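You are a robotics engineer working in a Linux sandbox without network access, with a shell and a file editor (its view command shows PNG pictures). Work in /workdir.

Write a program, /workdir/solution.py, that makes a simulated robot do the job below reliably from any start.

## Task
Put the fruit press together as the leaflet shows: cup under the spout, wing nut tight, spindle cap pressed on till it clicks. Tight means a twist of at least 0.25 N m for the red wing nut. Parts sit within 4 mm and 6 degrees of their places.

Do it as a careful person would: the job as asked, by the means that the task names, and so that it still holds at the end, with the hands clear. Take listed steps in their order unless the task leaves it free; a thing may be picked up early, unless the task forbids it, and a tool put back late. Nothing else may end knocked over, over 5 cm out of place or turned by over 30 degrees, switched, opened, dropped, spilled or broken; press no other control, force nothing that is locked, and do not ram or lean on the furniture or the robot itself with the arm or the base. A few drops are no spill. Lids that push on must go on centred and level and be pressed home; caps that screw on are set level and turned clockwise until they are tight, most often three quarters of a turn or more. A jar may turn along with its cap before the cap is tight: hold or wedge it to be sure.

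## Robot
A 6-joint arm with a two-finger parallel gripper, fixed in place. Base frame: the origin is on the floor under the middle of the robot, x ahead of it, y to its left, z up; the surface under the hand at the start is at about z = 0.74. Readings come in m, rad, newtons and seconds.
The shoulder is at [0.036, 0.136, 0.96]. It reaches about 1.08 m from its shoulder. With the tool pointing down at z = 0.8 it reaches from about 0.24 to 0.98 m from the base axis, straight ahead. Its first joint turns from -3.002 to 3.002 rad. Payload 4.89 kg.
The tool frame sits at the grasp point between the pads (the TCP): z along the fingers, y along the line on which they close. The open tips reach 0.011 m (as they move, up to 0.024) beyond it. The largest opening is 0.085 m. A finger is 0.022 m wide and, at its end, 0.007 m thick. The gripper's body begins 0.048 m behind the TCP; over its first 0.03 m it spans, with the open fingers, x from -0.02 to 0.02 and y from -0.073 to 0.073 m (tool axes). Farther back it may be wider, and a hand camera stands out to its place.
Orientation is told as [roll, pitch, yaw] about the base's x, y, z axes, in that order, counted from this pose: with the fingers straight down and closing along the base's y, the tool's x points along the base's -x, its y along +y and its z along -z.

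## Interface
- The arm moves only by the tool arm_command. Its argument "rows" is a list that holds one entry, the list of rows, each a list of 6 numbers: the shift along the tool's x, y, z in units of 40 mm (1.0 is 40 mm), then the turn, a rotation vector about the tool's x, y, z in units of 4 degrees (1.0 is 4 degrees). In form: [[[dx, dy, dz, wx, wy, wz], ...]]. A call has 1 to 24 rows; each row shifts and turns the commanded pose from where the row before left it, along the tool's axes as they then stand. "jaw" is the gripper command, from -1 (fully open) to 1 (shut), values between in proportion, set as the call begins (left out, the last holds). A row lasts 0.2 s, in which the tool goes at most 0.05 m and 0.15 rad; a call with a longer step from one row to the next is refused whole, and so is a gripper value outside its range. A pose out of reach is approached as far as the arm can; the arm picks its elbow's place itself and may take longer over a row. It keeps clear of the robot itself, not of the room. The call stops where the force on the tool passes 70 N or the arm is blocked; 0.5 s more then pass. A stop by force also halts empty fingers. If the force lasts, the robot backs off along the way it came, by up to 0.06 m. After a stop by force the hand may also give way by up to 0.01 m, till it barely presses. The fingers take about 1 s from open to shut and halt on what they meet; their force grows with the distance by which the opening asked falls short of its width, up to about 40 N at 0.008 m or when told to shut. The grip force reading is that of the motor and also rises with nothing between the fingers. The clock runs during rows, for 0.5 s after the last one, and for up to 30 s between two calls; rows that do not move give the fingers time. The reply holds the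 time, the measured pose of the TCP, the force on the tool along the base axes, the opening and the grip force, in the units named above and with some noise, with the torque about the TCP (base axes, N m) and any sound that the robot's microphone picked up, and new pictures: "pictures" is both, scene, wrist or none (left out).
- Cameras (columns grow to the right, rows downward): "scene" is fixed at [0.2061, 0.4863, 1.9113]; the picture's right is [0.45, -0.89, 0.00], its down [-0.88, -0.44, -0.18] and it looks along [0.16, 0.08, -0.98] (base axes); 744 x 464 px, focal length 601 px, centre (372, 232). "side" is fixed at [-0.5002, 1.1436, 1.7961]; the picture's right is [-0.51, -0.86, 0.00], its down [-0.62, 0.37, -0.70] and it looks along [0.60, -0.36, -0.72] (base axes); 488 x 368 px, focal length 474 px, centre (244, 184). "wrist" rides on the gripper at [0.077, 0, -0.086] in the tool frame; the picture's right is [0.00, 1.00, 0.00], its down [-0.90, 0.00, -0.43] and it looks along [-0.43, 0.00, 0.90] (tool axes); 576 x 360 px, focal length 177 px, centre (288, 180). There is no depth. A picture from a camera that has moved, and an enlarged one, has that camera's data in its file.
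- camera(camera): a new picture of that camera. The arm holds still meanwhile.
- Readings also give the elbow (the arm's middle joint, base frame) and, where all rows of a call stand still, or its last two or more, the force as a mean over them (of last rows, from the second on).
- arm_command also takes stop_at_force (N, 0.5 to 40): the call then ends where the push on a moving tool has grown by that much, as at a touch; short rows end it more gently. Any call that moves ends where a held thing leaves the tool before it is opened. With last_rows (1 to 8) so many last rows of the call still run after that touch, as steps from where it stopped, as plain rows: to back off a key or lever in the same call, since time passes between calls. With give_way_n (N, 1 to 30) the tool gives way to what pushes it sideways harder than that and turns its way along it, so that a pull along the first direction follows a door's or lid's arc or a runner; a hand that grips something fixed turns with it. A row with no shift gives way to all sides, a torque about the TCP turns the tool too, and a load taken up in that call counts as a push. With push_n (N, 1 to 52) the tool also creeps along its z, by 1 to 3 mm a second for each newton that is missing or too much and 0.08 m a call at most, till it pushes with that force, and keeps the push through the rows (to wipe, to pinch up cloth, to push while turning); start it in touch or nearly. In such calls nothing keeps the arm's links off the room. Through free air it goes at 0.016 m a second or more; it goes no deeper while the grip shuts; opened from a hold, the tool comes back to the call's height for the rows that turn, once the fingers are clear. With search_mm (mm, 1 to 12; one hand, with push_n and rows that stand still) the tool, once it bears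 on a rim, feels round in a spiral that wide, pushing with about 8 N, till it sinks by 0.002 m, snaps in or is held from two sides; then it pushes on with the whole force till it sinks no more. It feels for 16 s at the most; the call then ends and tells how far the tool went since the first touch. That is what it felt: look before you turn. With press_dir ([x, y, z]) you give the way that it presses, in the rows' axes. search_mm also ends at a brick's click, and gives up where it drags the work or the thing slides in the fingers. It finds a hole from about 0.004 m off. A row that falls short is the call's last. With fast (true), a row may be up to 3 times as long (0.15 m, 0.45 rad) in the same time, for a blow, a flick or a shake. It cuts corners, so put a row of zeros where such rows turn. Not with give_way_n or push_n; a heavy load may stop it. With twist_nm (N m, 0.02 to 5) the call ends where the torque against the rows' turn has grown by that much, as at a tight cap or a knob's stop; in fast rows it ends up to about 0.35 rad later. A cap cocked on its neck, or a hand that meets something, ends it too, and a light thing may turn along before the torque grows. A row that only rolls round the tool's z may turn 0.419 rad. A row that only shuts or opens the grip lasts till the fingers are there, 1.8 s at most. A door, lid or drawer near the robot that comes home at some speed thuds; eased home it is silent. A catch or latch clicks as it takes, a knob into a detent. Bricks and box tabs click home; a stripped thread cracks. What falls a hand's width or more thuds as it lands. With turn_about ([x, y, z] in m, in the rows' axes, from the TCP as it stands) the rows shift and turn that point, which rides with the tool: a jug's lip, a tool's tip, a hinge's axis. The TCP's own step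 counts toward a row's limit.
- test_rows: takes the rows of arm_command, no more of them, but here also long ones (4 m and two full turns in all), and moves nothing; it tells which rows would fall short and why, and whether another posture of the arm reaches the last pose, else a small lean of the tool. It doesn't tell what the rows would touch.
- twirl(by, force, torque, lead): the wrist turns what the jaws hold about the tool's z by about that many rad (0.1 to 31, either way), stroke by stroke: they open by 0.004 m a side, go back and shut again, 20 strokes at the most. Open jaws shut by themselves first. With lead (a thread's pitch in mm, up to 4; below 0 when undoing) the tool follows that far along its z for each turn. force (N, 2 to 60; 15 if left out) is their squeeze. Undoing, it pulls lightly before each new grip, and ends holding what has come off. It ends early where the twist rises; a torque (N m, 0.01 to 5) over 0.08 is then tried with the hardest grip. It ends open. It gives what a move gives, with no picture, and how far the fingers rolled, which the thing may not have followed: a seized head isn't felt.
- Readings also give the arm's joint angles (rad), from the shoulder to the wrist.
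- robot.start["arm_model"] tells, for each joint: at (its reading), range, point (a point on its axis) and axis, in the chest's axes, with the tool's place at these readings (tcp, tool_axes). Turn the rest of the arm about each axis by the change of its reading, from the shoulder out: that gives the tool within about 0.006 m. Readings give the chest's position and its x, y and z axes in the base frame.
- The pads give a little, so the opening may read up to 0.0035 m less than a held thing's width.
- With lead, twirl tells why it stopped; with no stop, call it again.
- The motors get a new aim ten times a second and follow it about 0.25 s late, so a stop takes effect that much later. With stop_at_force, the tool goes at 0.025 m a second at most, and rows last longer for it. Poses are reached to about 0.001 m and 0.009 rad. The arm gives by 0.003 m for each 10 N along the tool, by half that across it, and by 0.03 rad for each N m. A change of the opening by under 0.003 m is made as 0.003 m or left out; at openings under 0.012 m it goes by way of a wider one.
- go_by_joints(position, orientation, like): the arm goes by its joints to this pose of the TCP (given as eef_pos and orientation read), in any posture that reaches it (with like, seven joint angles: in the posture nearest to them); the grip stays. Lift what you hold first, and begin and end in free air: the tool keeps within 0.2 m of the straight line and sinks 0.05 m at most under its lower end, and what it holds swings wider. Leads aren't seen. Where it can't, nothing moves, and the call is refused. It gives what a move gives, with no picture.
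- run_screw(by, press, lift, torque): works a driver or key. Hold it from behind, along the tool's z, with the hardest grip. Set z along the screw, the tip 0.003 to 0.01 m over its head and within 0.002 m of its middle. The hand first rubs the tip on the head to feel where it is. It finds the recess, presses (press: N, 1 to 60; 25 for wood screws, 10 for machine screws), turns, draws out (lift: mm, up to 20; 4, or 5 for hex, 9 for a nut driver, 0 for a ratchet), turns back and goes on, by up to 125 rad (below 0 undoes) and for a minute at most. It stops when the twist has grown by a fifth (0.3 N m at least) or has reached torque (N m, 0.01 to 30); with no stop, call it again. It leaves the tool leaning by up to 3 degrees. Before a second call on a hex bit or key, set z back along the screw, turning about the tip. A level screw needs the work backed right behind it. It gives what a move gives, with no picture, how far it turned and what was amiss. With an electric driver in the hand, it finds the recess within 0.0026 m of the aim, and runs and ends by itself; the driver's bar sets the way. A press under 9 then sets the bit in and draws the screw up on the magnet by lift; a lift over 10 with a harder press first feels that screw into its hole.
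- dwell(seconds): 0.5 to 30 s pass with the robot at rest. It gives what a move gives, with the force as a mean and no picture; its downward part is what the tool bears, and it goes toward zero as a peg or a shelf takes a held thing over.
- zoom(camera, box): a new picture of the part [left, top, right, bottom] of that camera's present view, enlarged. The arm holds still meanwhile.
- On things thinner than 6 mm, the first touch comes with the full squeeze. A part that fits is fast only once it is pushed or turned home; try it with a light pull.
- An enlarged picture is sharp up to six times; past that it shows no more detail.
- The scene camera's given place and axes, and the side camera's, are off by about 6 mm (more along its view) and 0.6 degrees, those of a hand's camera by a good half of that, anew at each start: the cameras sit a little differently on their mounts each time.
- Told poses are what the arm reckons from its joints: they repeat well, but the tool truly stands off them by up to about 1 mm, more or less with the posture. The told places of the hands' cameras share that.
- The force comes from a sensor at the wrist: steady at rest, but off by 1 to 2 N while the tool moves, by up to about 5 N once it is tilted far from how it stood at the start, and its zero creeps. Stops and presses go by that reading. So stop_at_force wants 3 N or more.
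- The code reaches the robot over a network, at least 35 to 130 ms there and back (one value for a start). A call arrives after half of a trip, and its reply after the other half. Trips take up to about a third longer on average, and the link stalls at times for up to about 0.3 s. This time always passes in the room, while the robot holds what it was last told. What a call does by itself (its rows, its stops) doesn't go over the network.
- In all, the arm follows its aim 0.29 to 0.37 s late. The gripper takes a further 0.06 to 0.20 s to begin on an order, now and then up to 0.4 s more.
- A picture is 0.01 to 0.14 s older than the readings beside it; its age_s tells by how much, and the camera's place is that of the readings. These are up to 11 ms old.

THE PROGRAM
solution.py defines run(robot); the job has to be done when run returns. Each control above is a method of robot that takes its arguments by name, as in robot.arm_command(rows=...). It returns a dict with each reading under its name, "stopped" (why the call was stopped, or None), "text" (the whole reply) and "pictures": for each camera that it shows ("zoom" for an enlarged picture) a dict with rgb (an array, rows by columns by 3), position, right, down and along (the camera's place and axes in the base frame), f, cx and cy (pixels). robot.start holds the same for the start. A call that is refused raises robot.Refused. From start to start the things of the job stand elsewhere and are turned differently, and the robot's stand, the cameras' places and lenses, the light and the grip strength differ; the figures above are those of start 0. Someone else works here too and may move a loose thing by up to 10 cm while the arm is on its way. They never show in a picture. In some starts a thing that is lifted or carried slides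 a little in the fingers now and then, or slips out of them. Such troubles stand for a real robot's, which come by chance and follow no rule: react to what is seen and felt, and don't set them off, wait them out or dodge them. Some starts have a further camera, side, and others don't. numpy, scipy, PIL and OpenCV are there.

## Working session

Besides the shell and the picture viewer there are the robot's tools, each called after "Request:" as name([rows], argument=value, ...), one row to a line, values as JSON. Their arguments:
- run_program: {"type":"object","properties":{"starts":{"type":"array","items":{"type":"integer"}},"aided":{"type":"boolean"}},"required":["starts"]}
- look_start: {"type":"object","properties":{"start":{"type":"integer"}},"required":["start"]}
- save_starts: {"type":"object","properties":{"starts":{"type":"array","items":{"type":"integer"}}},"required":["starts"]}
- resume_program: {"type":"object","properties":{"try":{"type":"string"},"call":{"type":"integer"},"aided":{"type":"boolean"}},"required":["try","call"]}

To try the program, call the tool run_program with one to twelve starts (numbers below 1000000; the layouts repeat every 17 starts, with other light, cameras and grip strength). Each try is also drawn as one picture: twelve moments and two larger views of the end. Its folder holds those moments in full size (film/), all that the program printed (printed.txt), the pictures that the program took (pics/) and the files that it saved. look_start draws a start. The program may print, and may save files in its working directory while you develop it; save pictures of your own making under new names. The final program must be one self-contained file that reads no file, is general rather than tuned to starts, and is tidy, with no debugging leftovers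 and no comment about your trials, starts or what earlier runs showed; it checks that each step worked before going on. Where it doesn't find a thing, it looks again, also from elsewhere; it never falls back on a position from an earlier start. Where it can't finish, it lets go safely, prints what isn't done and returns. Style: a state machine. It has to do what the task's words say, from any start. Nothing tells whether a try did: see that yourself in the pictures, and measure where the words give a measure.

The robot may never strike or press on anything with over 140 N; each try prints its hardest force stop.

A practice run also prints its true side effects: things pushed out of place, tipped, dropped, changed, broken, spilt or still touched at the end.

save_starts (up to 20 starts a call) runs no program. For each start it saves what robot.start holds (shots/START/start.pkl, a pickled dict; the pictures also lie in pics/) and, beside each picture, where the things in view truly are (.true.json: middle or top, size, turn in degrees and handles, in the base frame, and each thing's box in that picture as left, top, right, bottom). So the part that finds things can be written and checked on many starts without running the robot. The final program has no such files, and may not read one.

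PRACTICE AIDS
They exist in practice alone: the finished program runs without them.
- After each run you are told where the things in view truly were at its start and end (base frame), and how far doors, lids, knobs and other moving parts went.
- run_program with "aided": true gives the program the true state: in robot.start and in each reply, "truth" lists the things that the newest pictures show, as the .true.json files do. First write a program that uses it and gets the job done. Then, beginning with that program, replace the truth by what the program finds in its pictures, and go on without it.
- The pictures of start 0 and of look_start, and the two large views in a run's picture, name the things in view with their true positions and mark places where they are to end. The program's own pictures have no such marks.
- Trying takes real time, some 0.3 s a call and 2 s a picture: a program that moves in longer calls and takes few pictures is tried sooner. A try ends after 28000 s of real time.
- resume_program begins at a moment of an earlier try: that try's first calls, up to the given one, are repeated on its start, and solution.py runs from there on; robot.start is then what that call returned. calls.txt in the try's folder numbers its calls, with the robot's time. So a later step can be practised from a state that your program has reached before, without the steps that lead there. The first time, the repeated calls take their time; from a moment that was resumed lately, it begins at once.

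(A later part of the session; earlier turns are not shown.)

```bash
cd /workdir; cat src/65_world.py src/20_models.py
```

```text
# ---------------------------------------------------------------- what is known of the table

MOVED = 125.0
SLACK = 6.0


class World:
    """The things that have been found, with their places."""

    def __init__(self):
        self.things, self.footprints, self.mirages = [], [], []

    def all_of(self, kind):
        return [thing for thing in self.things if thing.kind is kind]

    def first(self, kind):
        return self.all_of(kind)[0]

    def without(self, *things):
        return [thing for thing in self.things if thing not in things]

    def riders(self, base):
        return [rider for thing in self.things if thing.carrier is base for rider in [thing] + self.riders(thing)]

    def cages_on(self, base):
        return [rider for rider in self.riders(base) if rider.kind is CAGE]

    def put(self, base, place):
        """Notes a new place for a thing and for all that rides on it."""
        move = place @ inverse(base.place)
        for thing in [base] + self.riders(base):
            thing.place = move @ thing.place

    def take(self, thing):
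        self.things = self.without(thing, *self.riders(thing))

    def refute(self, thing):
        """Strikes out a thing that isn't where it was thought to be."""
        self.take(thing)
        self.mirages.append(thing)

    def spot(self, kind, rests, sights, count):
        """Adds the likeliest things of a kind that the views, each with its area, show, till there are so many."""
        def coincide(a, b):
            return np.linalg.norm(a.middle - b.middle) < 15

        slots = RACK_SLOTS if kind is RACK else []
        models = [joined(Thing(kind.shape, rest, kind), [Thing(STAVE.shape, rest @ slot) for slot in slots])
                  for rest in rests]
        found = [seen for model in models for view, area in sights for seen in detect(view, model, self.things, area)]
        found.sort(key=lambda seen: sum(m.kind is kind and coincide(m, seen.thing) for m in self.mirages) - seen.mark)
        for mark, thing in found:
            free = all(thing.apart(other, 1) > -3 and not coincide(thing, other) for other in self.things)
            if free and mark > LIKELY and len(self.all_of(kind)) < count:
                thing = Thing(kind.shape, thing.place, kind)
                self.things += [thing] + [Thing(STAVE.shape, thing.place @ slot, STAVE, thing) for slot in slots]
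                self.footprints += list(thing.corners[:, :2])

    def sight(self, thing, view, span, radius=0, play=ON_TABLE):
        """The likeliest sighting of a thing within a span of its place and, with a radius, farther off.

        Its own staves count as part of it. Other riders may sit a little off, so they only hide it."""
        riders = self.riders(thing)
        loose = [rider for rider in riders if rider.kind is not STAVE or rider.carrier is not thing]
        own, others = joined(thing, riders, loose), self.without(thing, *riders)
        near = [refined(view, own.at(own.place @ start), others, play, span) for start in play.starts]
        far = detect(view, joined(thing, riders), others, (own.middle, radius), 4) if radius else []
        far = [seen for seen in far if all(thing.at(seen.thing.place).apart(other, 1) > -3 for other in others)]
        if loose:
            far = [refined(view, own.at(seen.place), others, play, 3)
                   for _, seen in far if gap(seen.place, thing.place)[0] > 15]
        return likeliest(near + far)

    def locate(self, thing, view, span, radius=0, play=ON_TABLE):
        """Sets right the place of a thing and its riders, and tells if the view shows it."""
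        mark, seen = self.sight(thing, view, span, radius, play)
        if mark > LIKELY:
            self.put(thing, seen.place)
        return mark > LIKELY

    def find(self, thing, view, radius):
        """Finds a thing in a wide view, at its place or moved. The stand's place is known better than such a view tells."""
        mark, seen = self.sight(thing, view, 12)
        if mark < SURE:
            mark, seen = self.sight(thing, view, 12, radius)
        unmoved = thing.kind is STAND and np.linalg.norm(thing.at(seen.place).corners - thing.corners, axis=1).max() < SLACK
        if mark > LIKELY and not unmoved:
            self.put(thing, seen.place)
        return mark > LIKELY

    def confirm(self, thing, view):
        """Makes sure of a thing in passing. A cage hides the stand that bears it, and so has to vouch for it."""
        cages = self.cages_on(thing)
        return self.sight(cages[0], view, 3, play=SEATED).mark > LIKELY if cages else self.find(thing, view, MOVED)

    def centre(self, view):
        """Sets the stand right by the end of its spindle, if that is about where it should be, and the cage on it."""
        stand = self.first(STAND)
        end, riders = Thing(SPINDLE_END, stand.place), self.riders(stand)
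        settle(end, view, riders, UPRIGHT, 3)
        fit([end], [view], riders, UPRIGHT)
        if Outline(view, end, riders).support() < 0.5:
            return False
        self.put(stand, shifted(stand.place, end.middle - carry(stand.place, SPINDLE_END.middle)))
        for cage in self.cages_on(stand):
            self.locate(cage, view, 2, play=SEATED)
        return True

    def watch(self, view, centre):
        """Checks the things round another one, and finds those again that have been moved, also from out of view."""
        for thing in self.without(centre):
            if thing.carrier or thing.kind is LEAFLET or thing.apart(centre, 150) >= 150:
                continue
            if view.unhidden(thing.corners, self.without(thing, *self.riders(thing))).mean() > 0.6:
                self.confirm(thing, view)
            elif not self.cages_on(thing):
                mark, seen = self.sight(thing, view, 12, MOVED)
                if mark > 1.3 * LIKELY and gap(seen.place, thing.place)[0] > 15:
                    self.put(thing, seen.place)

    def clearings(self, thing, rest, spots, yaws, margin, avoid=()):
        """Places for a thing that rests so, with its middle over one of the spots, on the table and clear of all else."""
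        table = cv2.convexHull(np.float32(self.footprints))
        for spot, yaw in itertools.product(spots, yaws):
            there = thing.at(flat(*spot[:2], 0, yaw) @ rest)
            if (all(cv2.pointPolygonTest(table, corner[:2], True) > -5 for corner in there.corners[::5])
                    and all(there.apart(other, margin + 1) > margin for other in [*self.without(thing), *avoid])):
                yield there.place

    def free_slots(self):
        """The places in the rack where no stave stands."""
        return [slot for rack in self.all_of(RACK) for slot in RACK_SLOTS
                if all(gap(rack.place @ slot, stave.place)[0] > 15 for stave in self.all_of(STAVE))]
# ---------------------------------------------------------------- the parts
# Each part is drawn standing on z = 0. The stand's origin lies under the spindle and its x axis points at the cup.

TABLE = 740.0
THREAD_TOP, SPINDLE_TOP = 198.0, 211.0
STAVE_CIRCLE = 62.0

# A way to take a part: where the pads' lowest point lies, the line on which they close, the way the
# fingers point, the part's width there and the opening with which the hand comes.
Pinch = namedtuple('Pinch', 'tip across down width opening')


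class Kind:
    """A sort of part: its shape, in how many turns about z it looks the same (0: in all), its pinches, and by how
    much the fingers are asked to shut on it.

    Each of its tips is a turn by which it may fall over, and the turn at which the hand then lets go of it again.
    What is left of its tilt there, it loses by itself or in a further move."""

    def __init__(self, name, shape, turns, pinches=(), squeeze=8, tips=()):
        def resting(turn):
            middle, corners = carry(pose(turn=turn), shape.middle), carry(pose(turn=turn), shape.corners)
            return pose((*-middle[:2], TABLE - corners[:, 2].min()), turn)

        self.name, self.shape, self.turns, self.pinches, self.squeeze = name, shape, turns, list(pinches), squeeze
        self.rests, self.rightings = zip(*(map(resting, tip) for tip in [(0 * X, 0 * X), *tips]))


def all_round(pinch, count):
    turns = [flat(0, 0, 0, 2 * np.pi * i / count) for i in range(count)]
    return [Pinch(*(carry(T, v) for v in pinch[:3]), *pinch[3:]) for T in turns]


def spindle():
    return [lathe([(8, 80), (8, THREAD_TOP)]), lathe([(6, THREAD_TOP), (6, SPINDLE_TOP - 1.3), (4.7, SPINDLE_TOP)])]


def stand_shape():
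    ring = tube([(27.5, 14), (30.5, 14), (32.2, 19), (29.2, 19)], 24)
    posts = [box((84, 95), (15.1 * s, 20 * s), (80, 97)) for s in (-1, 1)]
    return Shape(oak=[box((-76, 160), (-72, 72), (0, 14))] + [s + 124 * X for s in ring],
                 red=[lathe([(56, 74), (56, 80)], 40), lathe([(46, 14), (46, 19), (42, 22)], 32),
                      lathe([(20, 22), (20, 74)]), box((40, 95), (-20, 20), (74, 80))] + posts,
                 steel=spindle())


def pan_shape():
    wall = tube([(72.9, 0), (76.1, 0), (81.7, 22), (78.5, 22)], 30, skip=0.165)
    floor = tube([(8.5, 0), (74.6, 0), (74.6, 4), (8.5, 4)], 16)
    boss = tube([(8.5, 4), (12, 4), (12, 16), (8.5, 16)], 16)
    ribs = around([box((-2, 2), (10, 48), (4, 10))], 2)
    spout = [box((74, 118.5), (11 * s, 14 * s), (0, 20)) for s in (-1, 1)] + [box((68, 118.5), (-11, 11), (0, 4))]
    return Shape(white=wall + floor + boss + ribs + spout)


def cage_shape():
    def band(profile):
        return [(r, side * r * np.tan(np.pi / 10), z) for r, z in profile for side in (-1, 1)]

    def hoop(low, top):
        side = np.array([(57, 14.75, low), (67, 14.75, low), (57, 14.75, top - 5), (67, 14.75, top - 5),
                         (55.8, 15.95, top), (68.2, 15.95, top)])
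        return [band([(55, low), (57, low), (57, top - 5), (55.8, top), (55, top)]),
                band([(69, low), (67, low), (67, top - 5), (68.2, top), (69, top)]),
                np.vstack([side, carry(flat(0, 0, 0, np.pi / 5), side * (1, -1, 1))])]

    rod = lathe([(1.8, 14), (1.8, 54)], 8) + 65.7 * heading(np.pi / 10)
    return Shape(iron=around(hoop(0, 14) + hoop(54, 66) + [rod], 10))


def board_shape():
    def arc(first, last, count):
        return [53.3 * heading(a)[:2] for a in np.linspace(first, last, count)]

    notch, end = np.arcsin(13 / 53.3), np.arccos(2.5 / 53.3)
    wing = prism([(2.5, 13)] + arc(notch, end, 9), (0, 14))
    middle = prism([(13, 13), (13, -13)] + arc(-notch, notch, 4), (0, 14))
    ridges = [np.vstack([box((18, 38), foot, (36, 39)), box((18, 38), top, (42,))])
              for foot, top in (((-35, -30.5), (-35, -32)), ((-9.5, 9.5), (-8, 8)), ((30.5, 35), (32, 35)))]
    return Shape(oak=[wing, wing * (1, -1, 1), middle, box((18, 38), (-35, 35), (14, 36))] + ridges)


def nut_shape():
    wing = [(x, side * (7 - (x - 14) * 0.07), z) for side in (-1, 1)
            for x, z in ((14, 2.5), (46, 10), (46, 24), (40, 26), (14, 19))]
    return Shape(red=tube([(8, 0), (16, 0), (16, 20), (8, 20)], 24) + around([wing], 2))


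def leaflet_shape():
    """The sheet leans back along +x. Low ridges stand for the lines between its panels, patches for the drawings."""
    lines = [prism([(0, y - 1), (-0.4, y), (0, y + 1)], (6, 265)) for y in (-102.5, 0, 102.5)]
    lines += [prism([(0, z - 1), (-0.4, z), (0, z + 1)], (-205, 205))[:, (0, 2, 1)] for z in (92, 178, 265)]
    patch = np.vstack([box((0,), (-28, 28), (-20, 20)), -0.5 * X])
    drawings = [patch + (0, y, z) for y in (-154, -51, 51, 154) for z in (33, 120, 206)]
    lean = pose((0, 0, 5), (0, np.pi / 6, 0))
    return Shape(white=[carry(lean, solid) for solid in [box((0, 0.5), (-210, 210), (0, 297))] + lines],
                 ink=[carry(lean, solid) for solid in drawings])


def rim_pinches():
    """The pan's wall has twenty flats, and the pads hold it steady only on the middle of one."""
    lean = np.radians(14.3)
    rim = Pinch(np.array([75.9, 0, 6.5]), heading(0) * np.cos(lean) - Z * np.sin(lean),
                -heading(0) * np.sin(lean) - Z * np.cos(lean), 2.7, 22)
    return all_round(rim, 20)[2:-1]


STAND = Kind('stand', stand_shape(), 1, [Pinch(140 * Z, heading(a), -Z, 14, 40) for a in (-0.4, 0, 0.4)])
SPINDLE_END = Shape(steel=[np.maximum(solid, (-9, -9, THREAD_TOP - 10)) for solid in spindle()])
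BUILT_UP = Shape(bulk=[lathe([(90, 75), (90, 110), (77, 180), (50, 222)]), box((70, 160), (-36, 36), (14, 108))])
LEAFLET = Kind('leaflet', leaflet_shape(), 1)
RACK = Kind('rack', Shape(walnut=[box((-117, 117), (-41.5, 41.5), (0, 28))]), 2)
RACK_SLOTS = [flat(45 * i, 24 * j, 8) for j in (-1, 1) for i in range(-2, 3)]
CUP = Kind('cup', Shape(blue=tube([(22.5, 0), (25, 0), (28, 52), (25.5, 52)], 24) + [lathe([(24, 0), (24, 3)])]), 0,
           all_round(Pinch(30 * Z, Y, -Z, 55, 76), 12)[:6] + [Pinch(np.array([0, -10, 40]), X, -Y, 55, 76)],
           squeeze=4, tips=[(1.513 * X, 0 * X)])
PAN = Kind('pan', pan_shape(), 1, rim_pinches())
CAGE = Kind('cage', cage_shape(), 10, all_round(Pinch(np.array([62, 0, 52.5]), X, -Z, 14, 32), 10))
STAVE = Kind('stave', Shape(pine=[np.vstack([box((-14, 14), (-4.5, 4.5), (4, 88)), box((-12, 12), (-2.5, 2.5), (0,))])]), 2,
             [Pinch(70 * Z, Y, -Z, 9, 24), Pinch(66 * Z, X, -Z, 28, 44)]
             + [Pinch(np.array([0, -3, z]), X, -Y, 28, 44) for z in (74, 56, 40)], tips=[(np.pi / 2 * X, 0 * X)])
BOARD = Kind('board', board_shape(), 1,
             [Pinch(np.array([28, 0, 17]), X, -Z, 20, 42), Pinch(np.array([26, 0, 17]), Y, -Z, 70, 85),
              Pinch(np.array([20.3, 0, 38.9]), Y, unit((-0.873, 0, 0.487)), 70, 85),
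              Pinch(np.array([37.5, 0, 36]), Y, unit((0.873, 0, 0.487)), 70, 85)],
             tips=[(-2.08 * Y, -0.5 * Y), (2.07 * Y, 0.5 * Y)])
BOARD_TOOTH = Pinch(np.array([20.5, 0, 34.3]), Y, unit((-0.05, 0, -1)), 19, 31)
BLOCK = Kind('block', Shape(walnut=[box((-38, 38), (-10, 10), (0, 38))]), 2,
             [Pinch(np.array([23 * s, 0, 18]), Y, unit((-0.08 * s, 0, -1)), 20, 28) for s in (-1, 0, 1)]
             + [Pinch(8 * Z, X, -Z, 76, 85), Pinch(np.array([0, -7, 19]), X, -Y, 76, 85),
                Pinch(np.array([0, -7, 19]), Z, -Y, 38, 54)], tips=[(np.pi / 2 * X, 0 * X)])
PLATE = Kind('plate', Shape(black=tube([(8.7, 0), (38, 0), (38, 6), (8.7, 6)], 24)
                            + tube([(8.7, 6), (15, 6), (15, 22), (8.7, 22)], 24)), 0,
             all_round(Pinch(8.5 * Z, Y, -Z, 30, 50), 12)[:6] + all_round(Pinch(14 * Z, Y, Z, 76, 85), 12)[:6],
             tips=[(np.pi * Y, 1.3 * Y)])
NUT = Kind('wing nut', nut_shape(), 2,
           [Pinch(4 * Z, Y, -Z, 32, 52), Pinch(np.array([0, 2, 10]), Z, -Y, 20, 36), Pinch(10 * Z, Y, Z, 32, 42)],
           tips=[(np.pi / 2 * X, 0.72 * X), (2.64 * X, 1.3 * Y), (np.pi * X, 1.3 * Y)])
CAP = Kind('cap', Shape(black=[lathe([(11, 0), (11, 12), (8, 15)])]), 0,
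           all_round(Pinch(2 * Z, Y, -Z, 22, 42), 12)[:6] + all_round(Pinch(np.array([0, 4, 13]), X, Z, 22, 38), 12)
           + [Pinch(np.array([0, -9, 14.5]), X, -Y, 22, 38), Pinch(np.array([0, -7, 7.5]), Z, -Y, 15, 28)],
           tips=[(np.pi / 2 * X, 0 * X), (np.pi * X, np.pi / 2 * X)])
```

```bash
cd /workdir; cat src/40_vision.py
```

```text
# ---------------------------------------------------------------- seeing

# Bounds on log(red / green), log(blue / green) and log(brightness), each counted from the room's grey.
COLOURS = {
    'red': ((0.6, -0.5, -2.5), (2.5, 0.25, 1)),
    'blue': ((-2, 0.15, -3.5), (-0.1, 2, 1)),
    'oak': ((0.17, -0.6, -1.8), (0.42, -0.26, 0.3)),
    'walnut': ((0.18, -0.33, -1.8), (0.55, -0.09, 0.1)),
    'pine': ((0.05, -0.4, -1), (0.21, -0.15, 0.7)),
    'white': ((-0.08, -0.16, 0.05), (0.1, 0.05, 2)),
    'ink': ((0.02, -0.6, -2), (2.5, -0.07, 0.15)),
    'iron': ((-0.12, -0.1, -1.6), (0.1, 0.14, -0.27)),
    'black': ((-0.25, -0.3, -9), (0.25, 0.3, -1.1)),
}
LOOKALIKES = [{'black', 'iron'}, {'oak', 'walnut', 'pine'}, {'red'}, {'blue'}, {'white'}]

# How far a thing may stand from where it is thought to be, along and about its pivot's axes, which three of
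# these six ways are searched, and the offsets from which the search sets out.
Play = namedtuple('Play', 'spread ways starts', defaults=[[np.eye(4)]])
ON_TABLE = Play(np.array([15, 15, 0.01, 1e-4, 1e-4, 0.2]), [0, 1, 5])
SEATED = Play(np.array([1.5, 1.5, 0.01, 0.01, 0.01, 0.05]), [0, 1, 5])
THREADED = Play(np.array([0.5, 0.5, 5, 0.01, 0.01, 0.2]), [0, 2, 5],
                [flat(0, 0, up, i * np.pi / 16) for up in (-4, 0, 4) for i in range(-8, 8)])
ANY_WAY = Play(np.array([6, 6, 6, 0.08, 0.08, 0.15]), [0, 1, 2])
PROPPED = Play(np.array([15, 15, 15, 0.3, 0.3, 0.3]), [0, 1, 2])
UPRIGHT = Play(np.array([3, 3, 0.01, 1e-4, 1e-4, 1e-4]), [0, 1, 5])
CAMERA_PLAY = np.array([4, 4, 4, 0.007, 0.007, 0.007])

Sighting = namedtuple('Sighting', 'mark thing')
LIKELY, SURE = 0.3, 0.5


def grey_of(picture):
    return np.median(np.log(picture['rgb'].reshape(-1, 3) + 6.0), axis=0)


def camera_pose(picture):
    axes = Rotation.from_matrix(np.c_[picture['right'], picture['down'], picture['along']])
    return pose(1000 * np.asarray(picture['position']), axes.as_rotvec())


def sample(image, pixels):
    """The image's values at sub-pixel places of any array shape; 0 outside it."""
    rows = pixels.reshape(len(pixels), -1, 2).astype(np.float32)
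    return cv2.remap(image, rows, None, cv2.INTER_LINEAR).reshape(pixels.shape[:-1] + image.shape[2:])


class View:
    """A picture, its camera, and the things such as the hand that stand in its way."""

    def __init__(self, picture, correction, grey, screens=()):
        self.place = camera_pose(picture) @ correction
        self.focal, self.centre = picture['f'], np.array([picture['cx'], picture['cy']]) - 0.5
        self.rgb, self.grey, self.screens = picture['rgb'].astype(np.float32), grey, list(screens)
        self.size = np.array(self.rgb.shape[1::-1])
        self.tint, self.memo = None, {}
        logs = cv2.GaussianBlur(np.log(self.rgb + 20), (0, 0), 0.9)
        self.slopes = cv2.Sobel(logs, -1, 1, 0, scale=0.1125), cv2.Sobel(logs, -1, 0, 1, scale=0.1125)

    @property
    def eye(self):
        return self.place[:3, 3]

    def project(self, points):
        local = carry(inverse(self.place), points)
        return local[..., :2] / np.maximum(local[..., 2:], 1.0) * self.focal + self.centre

    def rays(self, pixels):
        rays = np.c_[(pixels - self.centre) / self.focal, np.ones(len(pixels))] @ self.place[:3, :3].T
        return rays / np.linalg.norm(rays, axis=1)[:, None]

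    def shows(self, pixels):
        return ((pixels > 3) & (pixels < self.size - 4)).all(-1)

    def scale(self, thing):
        """Pixels to the mm at a thing."""
        return self.focal / np.linalg.norm(thing.middle - self.eye)

    def edges(self, blur):
        """Per pixel, the edges' direction there as cosine and sine of the doubled angle, times their clearness."""
        if blur not in self.memo:
            along_x, along_y = self.slopes
            doubled = np.dstack([(along_y ** 2 - along_x ** 2).sum(2), -2 * (along_x * along_y).sum(2)])
            doubled /= np.linalg.norm(doubled, axis=2, keepdims=True) + 0.05 ** 2
            self.memo[blur] = cv2.GaussianBlur(doubled, (0, 0), blur)
        return self.memo[blur]

    def tones(self):
        """Per pixel, the three numbers by which colours are told."""
        logs = np.log(cv2.GaussianBlur(self.rgb, (0, 0), 1) + 6) - self.grey
        return np.float32(logs @ np.array([[1, -1, 0], [0, -1, 1], [1 / 3, 1 / 3, 1 / 3]]).T)

    def colour(self, name, shade=0.0):
        """A mask of the pixels that have that colour, allowing for so much of shade or shine."""
        if (name, shade) not in self.memo:
            low, high = np.array(COLOURS[name]) + [(0, 0, -shade), (0, 0, shade / 2)]
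            self.memo[name, shade] = cv2.inRange(self.tones, low, high).astype(np.float32) / 255
        return self.memo[name, shade]

    def tinted(self, thing):
        """The view with only those edges that have the thing's hue on one side. In shade a hue may stray farther."""
        view, points = copy.copy(self), surface(self, thing)[0]
        if len(points):
            tone = np.median(sample(self.tones, self.project(points)), axis=0)
            leeway = max(0.5 * np.linalg.norm(tone[:2]), 0.15) * (1 + np.clip(tone[2] - self.tones[..., 2], 0, 1))
            apart = np.linalg.norm(self.tones[..., :2] - tone[:2], axis=2) / leeway
            view.tint = cv2.GaussianBlur(1 / (1 + apart ** 6), (0, 0), 1.5)
        return view

    def cover(self, things):
        """A mask of the pixels that these things and the screens fill."""
        mask = np.zeros(self.rgb.shape[:2], np.uint8)
        for thing in list(things) + self.screens:
            for corners in (carry(thing.place, solid) for solid in thing.shape.solids):
                if ((corners - self.eye) @ self.place[:3, 2]).min() > 10:
                    cv2.fillConvexPoly(mask, cv2.convexHull(np.round(self.project(corners)).astype(np.int32)), 1)
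        return mask

    def unhidden(self, points, others):
        """Which of the points lie in the picture with nothing in front of them."""
        free = self.shows(self.project(points))
        away = np.linalg.norm(points - self.eye, axis=1)
        rays = (points - self.eye) / away[:, None]
        for other in self.screens + list(others):
            to = other.middle - self.eye
            near = free & ((rays @ to) ** 2 > to @ to - other.shape.radius ** 2)
            if near.any():
                free[near] = other.cast(self.eye, rays[near])[0] > away[near] - 1.5
        return free


class Outline:
    """Points on those edges of a thing that a view shows, in the thing's own frame."""

    def __init__(self, view, thing, others=(), most=500, spacing=3):
        self.view, self.thing = view, thing
        shape, eye = thing.shape, carry(inverse(thing.place), view.eye)
        first, last = shape.corners[shape.edge_ends.T]
        facing = np.einsum('ekc,ec->ek', shape.edge_normals, eye - first) > 0
        sharp = shape.edge_normals.prod(1).sum(1) < 0.93
        edges = np.flatnonzero((facing[:, 0] != facing[:, 1]) | (sharp & facing.any(1)))
        first, span = first[edges], (last - first)[edges]
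        lengths = np.linalg.norm(np.cross(span, first - eye), axis=1) / ((first - eye) ** 2).sum(1) * view.focal
        ends = np.cumsum(lengths)
        marks = np.arange(1, ends[-1], max(spacing, ends[-1] / most / 4))
        k = np.searchsorted(ends, marks)
        points, span = first[k] + span[k] * (1 - (ends[k] - marks) / lengths[k])[:, None], span[k]

        # An edge is real, and not a seam between two solids, where depth or slope differs on its two sides.
        side = np.cross(points - eye, span)
        side *= 0.04 / np.linalg.norm(side, axis=1)[:, None]
        rays = np.vstack([points + side, points - side]) - eye
        away = np.linalg.norm(rays, axis=1)
        depth, normal, _ = shape.cast(eye, rays / away[:, None])
        behind, normal = (depth - away).reshape(2, -1), normal.reshape(2, -1, 3)
        real = (abs(behind.min(0)) < 0.6) & ((behind.max(0) > 2) | (normal.prod(0).sum(1) < 0.87))
        points, span = points[real], span[real]
        seen = view.unhidden(carry(thing.place, points), [other for other in others if other is not thing])
        self.points, self.tangents = points[seen], span[seen] / np.linalg.norm(span[seen], axis=1)[:, None]
        self.seen = seen.sum() / max(len(seen), 1)

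    def pixels(self):
        """Where the points lie in the picture, and the edges' normals there."""
        pixels = self.view.project(carry(self.thing.place, self.points))
        along = self.view.project(carry(self.thing.place, self.points + 0.01 * self.tangents)) - pixels
        return pixels, along[:, ::-1] * (-1, 1) / (np.linalg.norm(along, axis=1)[:, None] + 1e-12)

    def match(self, reach):
        """For each point: the picture's normal, how many pixels along it the real edge lies, and its weight."""
        pixels, normals = self.pixels()
        steps = np.arange(-2 * reach, 2 * reach + 0.1, 0.5)
        line = pixels[:, None] + steps[:, None] * normals[:, None]
        beside = 1.5 * normals[:, None, ::-1] * (-1, 1)
        slopes = [sum(sample(slope, line + k * beside) for k in (-1, 0, 1)) / 3 for slope in self.view.slopes]
        profile = np.linalg.norm(slopes[0] * normals[:, :1, None] + slopes[1] * normals[:, 1:, None], axis=-1)
        aligned = (profile ** 2 / (np.square(slopes).sum((0, 3)) + 1e-9))[:, 1:-1] ** 4
        left, here, right = profile[:, :-2], profile[:, 1:-1], profile[:, 2:]
        peak = (here >= left) * (here > right) * aligned
        if self.view.tint is not None:
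            peak *= np.maximum(*(sample(self.view.tint, line[:, 1:-1] + k * normals[:, None]) for k in (-3, 3)))
        merit = peak * here / (here + 0.08) * np.exp(-0.5 * (steps[1:-1] / reach) ** 2)
        best = np.arange(len(merit)), merit.argmax(1)
        left, here, right = left[best], here[best], right[best]
        offsets = steps[1:-1][best[1]] + 0.25 * ((left - right) / np.minimum(left - 2 * here + right, -1e-9)).clip(-1, 1)
        return normals, offsets, peak[best] * here ** 2 / (here ** 2 + 0.03 ** 2)

    def support(self):
        """The share of the outline under which the picture has an edge."""
        if len(self.points) < 8:
            return 0.0
        leeway = max(1.0, 0.5 * self.view.scale(self.thing))
        _, offsets, weights = self.match(leeway)
        return np.mean(np.exp(-(offsets / leeway) ** 4) * np.sqrt(weights))


def fit(things, views, others, play, reaches=(1.5, 1, 0.7, 0.5), camera_play=None):
    """Moves the things till their outlines lie on the views' edges, which are sought within each reach in turn.

    With camera_play the views' common camera moves too, and its move is returned."""
    def states():
        return [thing.place @ thing.pivot for thing in things] + [camera]

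    camera = np.eye(4)
    priors = states()
    spreads = np.concatenate([play.spread] * len(things) + [np.full(6, 1e-9) if camera_play is None else camera_play])
    for turn, reach in enumerate(reaches):
        if turn % 3 == 0:
            outlines = [(i, Outline(view, thing, others)) for i, thing in enumerate(things) for view in views]
        moved = [inverse(prior) @ now for prior, now in zip(priors, states())]
        normal = np.diag(spreads ** -2.0)
        pull = -np.concatenate([np.r_[T[:3, 3], turn_of(T)] for T in moved]) / spreads ** 2
        for i, outline in outlines:
            if len(outline.points) < 8:
                continue
            view, thing = outline.view, outline.thing
            pixels = np.clip(reach * view.scale(thing), 1.2, 30)
            across, offsets, weights = outline.match(pixels)
            weights *= (1 + (offsets / (0.7 * pixels)) ** 2) ** -2 / pixels ** 2
            relative = inverse(view.place) @ thing.place
            local = carry(relative, outline.points)
            rate = np.c_[across, -(across * local[:, :2]).sum(1) / local[:, 2]] * view.focal / local[:, 2:]
            own = rate @ (relative @ thing.pivot)[:3, :3]
            levers = carry(inverse(thing.pivot), outline.points)
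            slope = np.c_[own, np.cross(levers, own), -rate, -np.cross(local, rate)]
            index = np.r_[6 * i:6 * i + 6, -6:0]
            normal[np.ix_(index, index)] += slope.T @ (slope * weights[:, None])
            pull[index] += slope.T @ (weights * offsets)
        *steps, camera_step = [pose(s[:3], s[3:]) for s in np.linalg.solve(normal, pull).reshape(-1, 6)]
        for thing, step in zip(things, steps):
            thing.place = thing.place @ thing.pivot @ step @ inverse(thing.pivot)
        camera = camera @ camera_step
        for view in views:
            view.place = view.place @ camera_step
    return camera


def settle(thing, view, others, play, span):
    """Searches within a span, from coarse to fine, for the place at which the outline meets the most edges."""
    outline, spacing, scale = Outline(view, thing, others, most=200), span / 3, view.scale(thing)
    points = carry(inverse(thing.pivot), outline.points)
    grid = np.zeros((343, 6))
    grid[:, play.ways] = list(itertools.product(range(-3, 4), repeat=3))
    grid[:, 3:] /= max(40, np.linalg.norm(points, axis=1).max(initial=0))
    while len(points) >= 8 and spacing > max(0.4, 0.4 / scale):
        steps = spacing * grid
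        moved = points @ Rotation.from_rotvec(-steps[:, 3:]).as_matrix() + steps[:, None, :3]
        edges = sample(view.edges(np.ceil(spacing * scale) / 2), view.project(carry(thing.place @ thing.pivot, moved)))
        merit = -((edges @ (1, -1j)) * (outline.pixels()[1] @ (1, 1j)) ** 2).real.mean(1)
        best = steps[np.argmax(merit - 1e-4 * np.linalg.norm(grid, axis=1))]
        thing.place = thing.place @ thing.pivot @ pose(best[:3], best[3:]) @ inverse(thing.pivot)
        spacing /= 3


def surface(view, thing, others=(), most=60):
    """Points on the thing's visible surface, and the names of their colours."""
    corners = view.project(thing.corners).clip(0, view.size)
    pixels = np.stack(np.meshgrid(*np.linspace(corners.min(0), corners.max(0), most).T), -1).reshape(-1, 2)
    rays = view.rays(pixels)
    depth, _, solid = thing.cast(view.eye, rays)
    hit = (solid >= 0) & np.isin(thing.shape.colours[solid], list(COLOURS))
    points, names = view.eye + rays[hit] * depth[hit, None], thing.shape.colours[solid[hit]]
    seen = view.unhidden(points, [other for other in others if other is not thing])
    return points[seen], names[seen]


def colour_share(view, thing, others=()):
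    """The share of the thing's visible surface that has the right colour."""
    points, names = surface(view, thing, others, 30)
    right = [sample(view.colour(name, 0.5), view.project(points[names == name])).sum() for name in set(names)]
    return sum(right) / max(len(points), 1)


def marks_from_above(thing, step):
    """What the thing shows from straight above: per channel, points about its middle and their values."""
    size = int(2 * thing.shape.radius / step) + 4
    above = dict(position=(thing.middle + 1e4 * Z) / 1000, right=X, down=-Y, along=-Z, f=1e4 / step,
                 cx=size / 2 + 4, cy=size / 2 + 4, rgb=np.zeros((size + 8, size + 8, 3)))
    view = View(above, np.eye(4), 0)
    points, names = surface(view, thing)
    counts = Counter(names)
    marks = {name: (points[names == name], np.full(count, 1 / count / len(counts))) for name, count in counts.items()}
    outline = Outline(view, thing, spacing=0.7)
    along = outline.tangents @ thing.place[:3, :3].T @ (1, 1j, 0)
    marks['edge'] = carry(thing.place, outline.points), along ** 2 / len(along)
    return {name: (points - thing.middle * (1, 1, 0), values) for name, (points, values) in marks.items()}


def guesses(view, thing, known, area, step, count):
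    """The places in an area (centre, radius) where the view's colours and edges best resemble the thing's."""
    half = int(thing.shape.radius / step) + 2
    cells = int(area[1] / step) + half
    offsets = np.arange(-cells, cells + 1) * step
    ground = np.stack(np.meshgrid(area[0][0] + offsets, area[0][1] + offsets, [0]), -1)[:, :, 0]
    unexplained = 1 - view.cover(known)
    blur = step * view.focal / np.linalg.norm(view.eye - (*area[0][:2], TABLE)) / 2

    def plan(name, height):
        pixels = view.project(ground + height * Z)
        if name != 'edge':
            image = sample(view.colour(name) * unexplained, pixels)
            return image - 0.8 * cv2.GaussianBlur(image, (0, 0), half / 3)
        edges = sample(view.edges(blur) * unexplained[..., None], pixels) @ (1, 1j)
        x_axis = np.gradient(pixels, axis=1) @ (1, 1j)
        return max(1, blur) * edges * np.exp(-2j * np.angle(x_axis))

    turns = thing.kind.turns if tilt_of(thing.place) < 0.3 else 1
    yaws = wrap(np.arange(0, 40, turns or 40) * np.pi / 20) / (turns or 1)
    if thing.kind is LEAFLET:
        yaws = np.arctan2(area[0][1], area[0][0]) + np.linspace(-0.9, 0.9, 29)
    merit = np.zeros((len(yaws),) + ground.shape[:2], np.float32)
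    for name, (points, values) in marks_from_above(thing, step).items():
        levels = np.round(points[:, 2] / (4 * step))
        for level in set(levels):
            image, layer = plan(name, points[levels == level, 2].mean()), levels == level
            for i, yaw in enumerate(yaws):
                column, row, _ = np.round(carry(flat(0, 0, 0, yaw), points[layer]) / step + half).astype(int).T
                kernel = np.zeros((2 * half + 1,) * 2, complex)
                np.add.at(kernel, (row, column), values[layer] * np.exp(2j * yaw * (name == 'edge')))
                merit[i] += cv2.filter2D(np.float32(image.real), -1, kernel.real)
                if name == 'edge':
                    merit[i] -= cv2.filter2D(np.float32(image.imag), -1, kernel.imag)

    merit *= np.hypot(*np.meshgrid(offsets, offsets)) < area[1]
    found = []
    while len(found) < count and merit.max() > 0.15:
        i, row, column = np.unravel_index(merit.argmax(), merit.shape)
        found.append(flat(*ground[row, column, :2], 0, yaws[i]) @ shifted(thing.place, -thing.middle * (1, 1, 0)))
        apart = abs(np.arange(len(yaws)) - i)
        merit[np.ix_(np.minimum(apart, len(yaws) - apart) <= len(yaws) // 8,
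                     abs(offsets - offsets[row]) < half * step / 2, abs(offsets - offsets[column]) < half * step / 2)] = 0
    return found


def likeness(view, thing, others):
    """From 0 to 1, how well the view bears out that the thing is at its place."""
    outline = Outline(view, thing, others)
    return outline.support() * np.sqrt(colour_share(view, thing, others)) * min(1, 2 * outline.seen)


def refined(view, thing, others, play, span):
    """A copy of the thing, fitted to the view within a span of its place, with its likeness."""
    trial = copy.copy(thing)
    settle(trial, view, others, play, span)
    fit([trial], [view], others, play)
    if not thing.kind.turns:
        trial.place = trial.place @ flat(0, 0, 0, -yaw_of(inverse(thing.place) @ trial.place))
    return Sighting(likeness(view, trial, others), trial)


def in_hand(view, part, tool, opening):
    """The likeliest sighting of a held part, which may have slid down between the pads or turned on them."""
    def sighting(place, reaches):
        held = Thing(crosswise, place)
        held.pivot = inverse(part.place) @ pads
        fit([held], [view], (), Play(np.array([creep, 0.3, 3, sway, 0.06, sway]), []), reaches)
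        mark = Outline(view, held).support() * sample(view.tint, view.project(carry(held.place, face))).mean() ** 2
        slide = held.place @ held.pivot
        doubt = np.linalg.norm((slide - pads)[:3, 3] * (0.025, 0.025, 0.005)) + 0.5 * gap(pads, slide)[1]
        return Sighting(mark - doubt, part.at(held.place))

    view, face = view.tinted(part), carry(inverse(part.place), surface(view, part)[0])
    pads, across = tool @ pose((fingertip(opening) - 8) * Z), part.place[:3, :3].T @ tool[:3, 1]
    crosswise, sway = part.shape.with_edges_along(across), np.ptp(part.shape.corners @ across) / 4000
    creep = 0.6 if part.kind is BLOCK else 2
    turns = [turn * Y for turn in (0, -0.04, 0.04, -0.08, 0.08)] + [sway * way for way in (X, -X, Z, -Z) if sway > 0.02]
    starts = [shifted(pads @ pose(turn=turn) @ inverse(pads) @ part.place, -down * Z)
              for down in (0, 3, 6, 9) for turn in turns]
    best = likeliest([sighting(place, (2.5, 2, 1.5, 1, 0.7, 0.5)) for place in starts])
    return likeliest([best, sighting(best.thing.place, (4, 3, 2, 1.5, 1, 0.7, 0.5))])


def let_down(view, part, others, play, height):
    """The likeliest sighting of a part that was let go at its place, but may be caught up to so high, or aslant."""
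    seated = likeliest([refined(view, part, others, play, 0)]
                       + [refined(view, part.at(part.place @ start), others, play, 4) for start in play.starts])
    if not height:
        return seated
    starts = [pose(up * Z, 0.09 * way) for up in np.arange(2, height, 5) for way in (0 * X, X, -X, Y, -Y)]
    mark, caught = likeliest([refined(view, part.at(part.place @ start), others, ANY_WAY, 4) for start in starts])
    offset = inverse(part.place) @ caught.place
    unseated = offset[2, 3] > 3.5 or tilt_of(offset) > 0.06
    return Sighting(mark, caught) if unseated and mark > seated.mark + 0.17 else seated


def detect(view, thing, known, area, count=5):
    """Sightings of a resting thing wherever in the area the view may show it."""
    step = max(2.0, thing.shape.radius / 25)
    return [refined(view, thing.at(place), known, ON_TABLE, max(1.5 * step, 0.08 * thing.shape.radius))
            for place in guesses(view, thing, known, area, step, count)]


def fallen(views, part, others, area):
    """The likeliest sighting, in views from several sides, of a part that lies on the table or propped on something."""
    def sighting(place, play=PROPPED, reaches=(8, 6, 4, 3, 2, 1.5, 1, 0.7, 0.5)):
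        trial = part.at(place)
        fit([trial], views, twins, play, reaches)
        touch = min([trial.corners[:, 2].min() - TABLE] + [trial.apart(other, 5) for other in others])
        marks = sorted(likeness(view, trial, others) for view in views) if -2.5 < touch < 4 else [0]
        askew = trial.place[2, :3] @ part.kind.rests[trial.lie][2, :3] < 0.995
        return Sighting(np.mean(marks[-2:]) - 0.08 * askew, trial)

    def seeds(height, known):
        found = [(seen, view.eye) for view in views for rest in part.kind.rests
                 for seen in detect(view, part.at(shifted(rest, height * Z)), known, area)]
        return sorted(found, key=lambda seed: -seed[0].mark)

    hues = next(hues for hues in LOOKALIKES if part.shape.colours[0] in hues)
    twins, found = [other for other in others if other.shape.colours[0] in hues], seeds(0, others)[:8]
    level = likeliest([Sighting(0, part)]
                      + [sighting(seen.thing.place, ON_TABLE, (2, 1.5, 1, 0.7, 0.5)) for seen, _ in found])
    if level.mark > SURE and all(level.thing.apart(other, 3) >= 3 for other in others):
        return level
    starts = []
    for (_, seen), eye in found[:2] + seeds(20, twins)[:4]:
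        ray = (eye - seen.middle) / (eye - seen.middle)[2]
        starts += [shifted(turned(seen.place, 0.3 * way, seen.middle), (TABLE + up - seen.corners[:, 2].min()) * ray)
                   for up in (6, 16, 28) for way in (0 * X, X, -X, Y, -Y)]
    propped = likeliest([level] + [sighting(place) for place in starts])
    lies = [part.at(flat(0, 0, 0, yaw) @ rest) for rest in part.kind.rests for yaw in np.arange(8) * np.pi / 4]
    propped = likeliest([propped] + [sighting(shifted(lie.place, propped.thing.middle - lie.middle)) for lie in lies])
    return propped if propped.mark > level.mark + 0.05 else level


def likeliest(sightings):
    return max(sightings, key=lambda sighting: sighting.mark)
```

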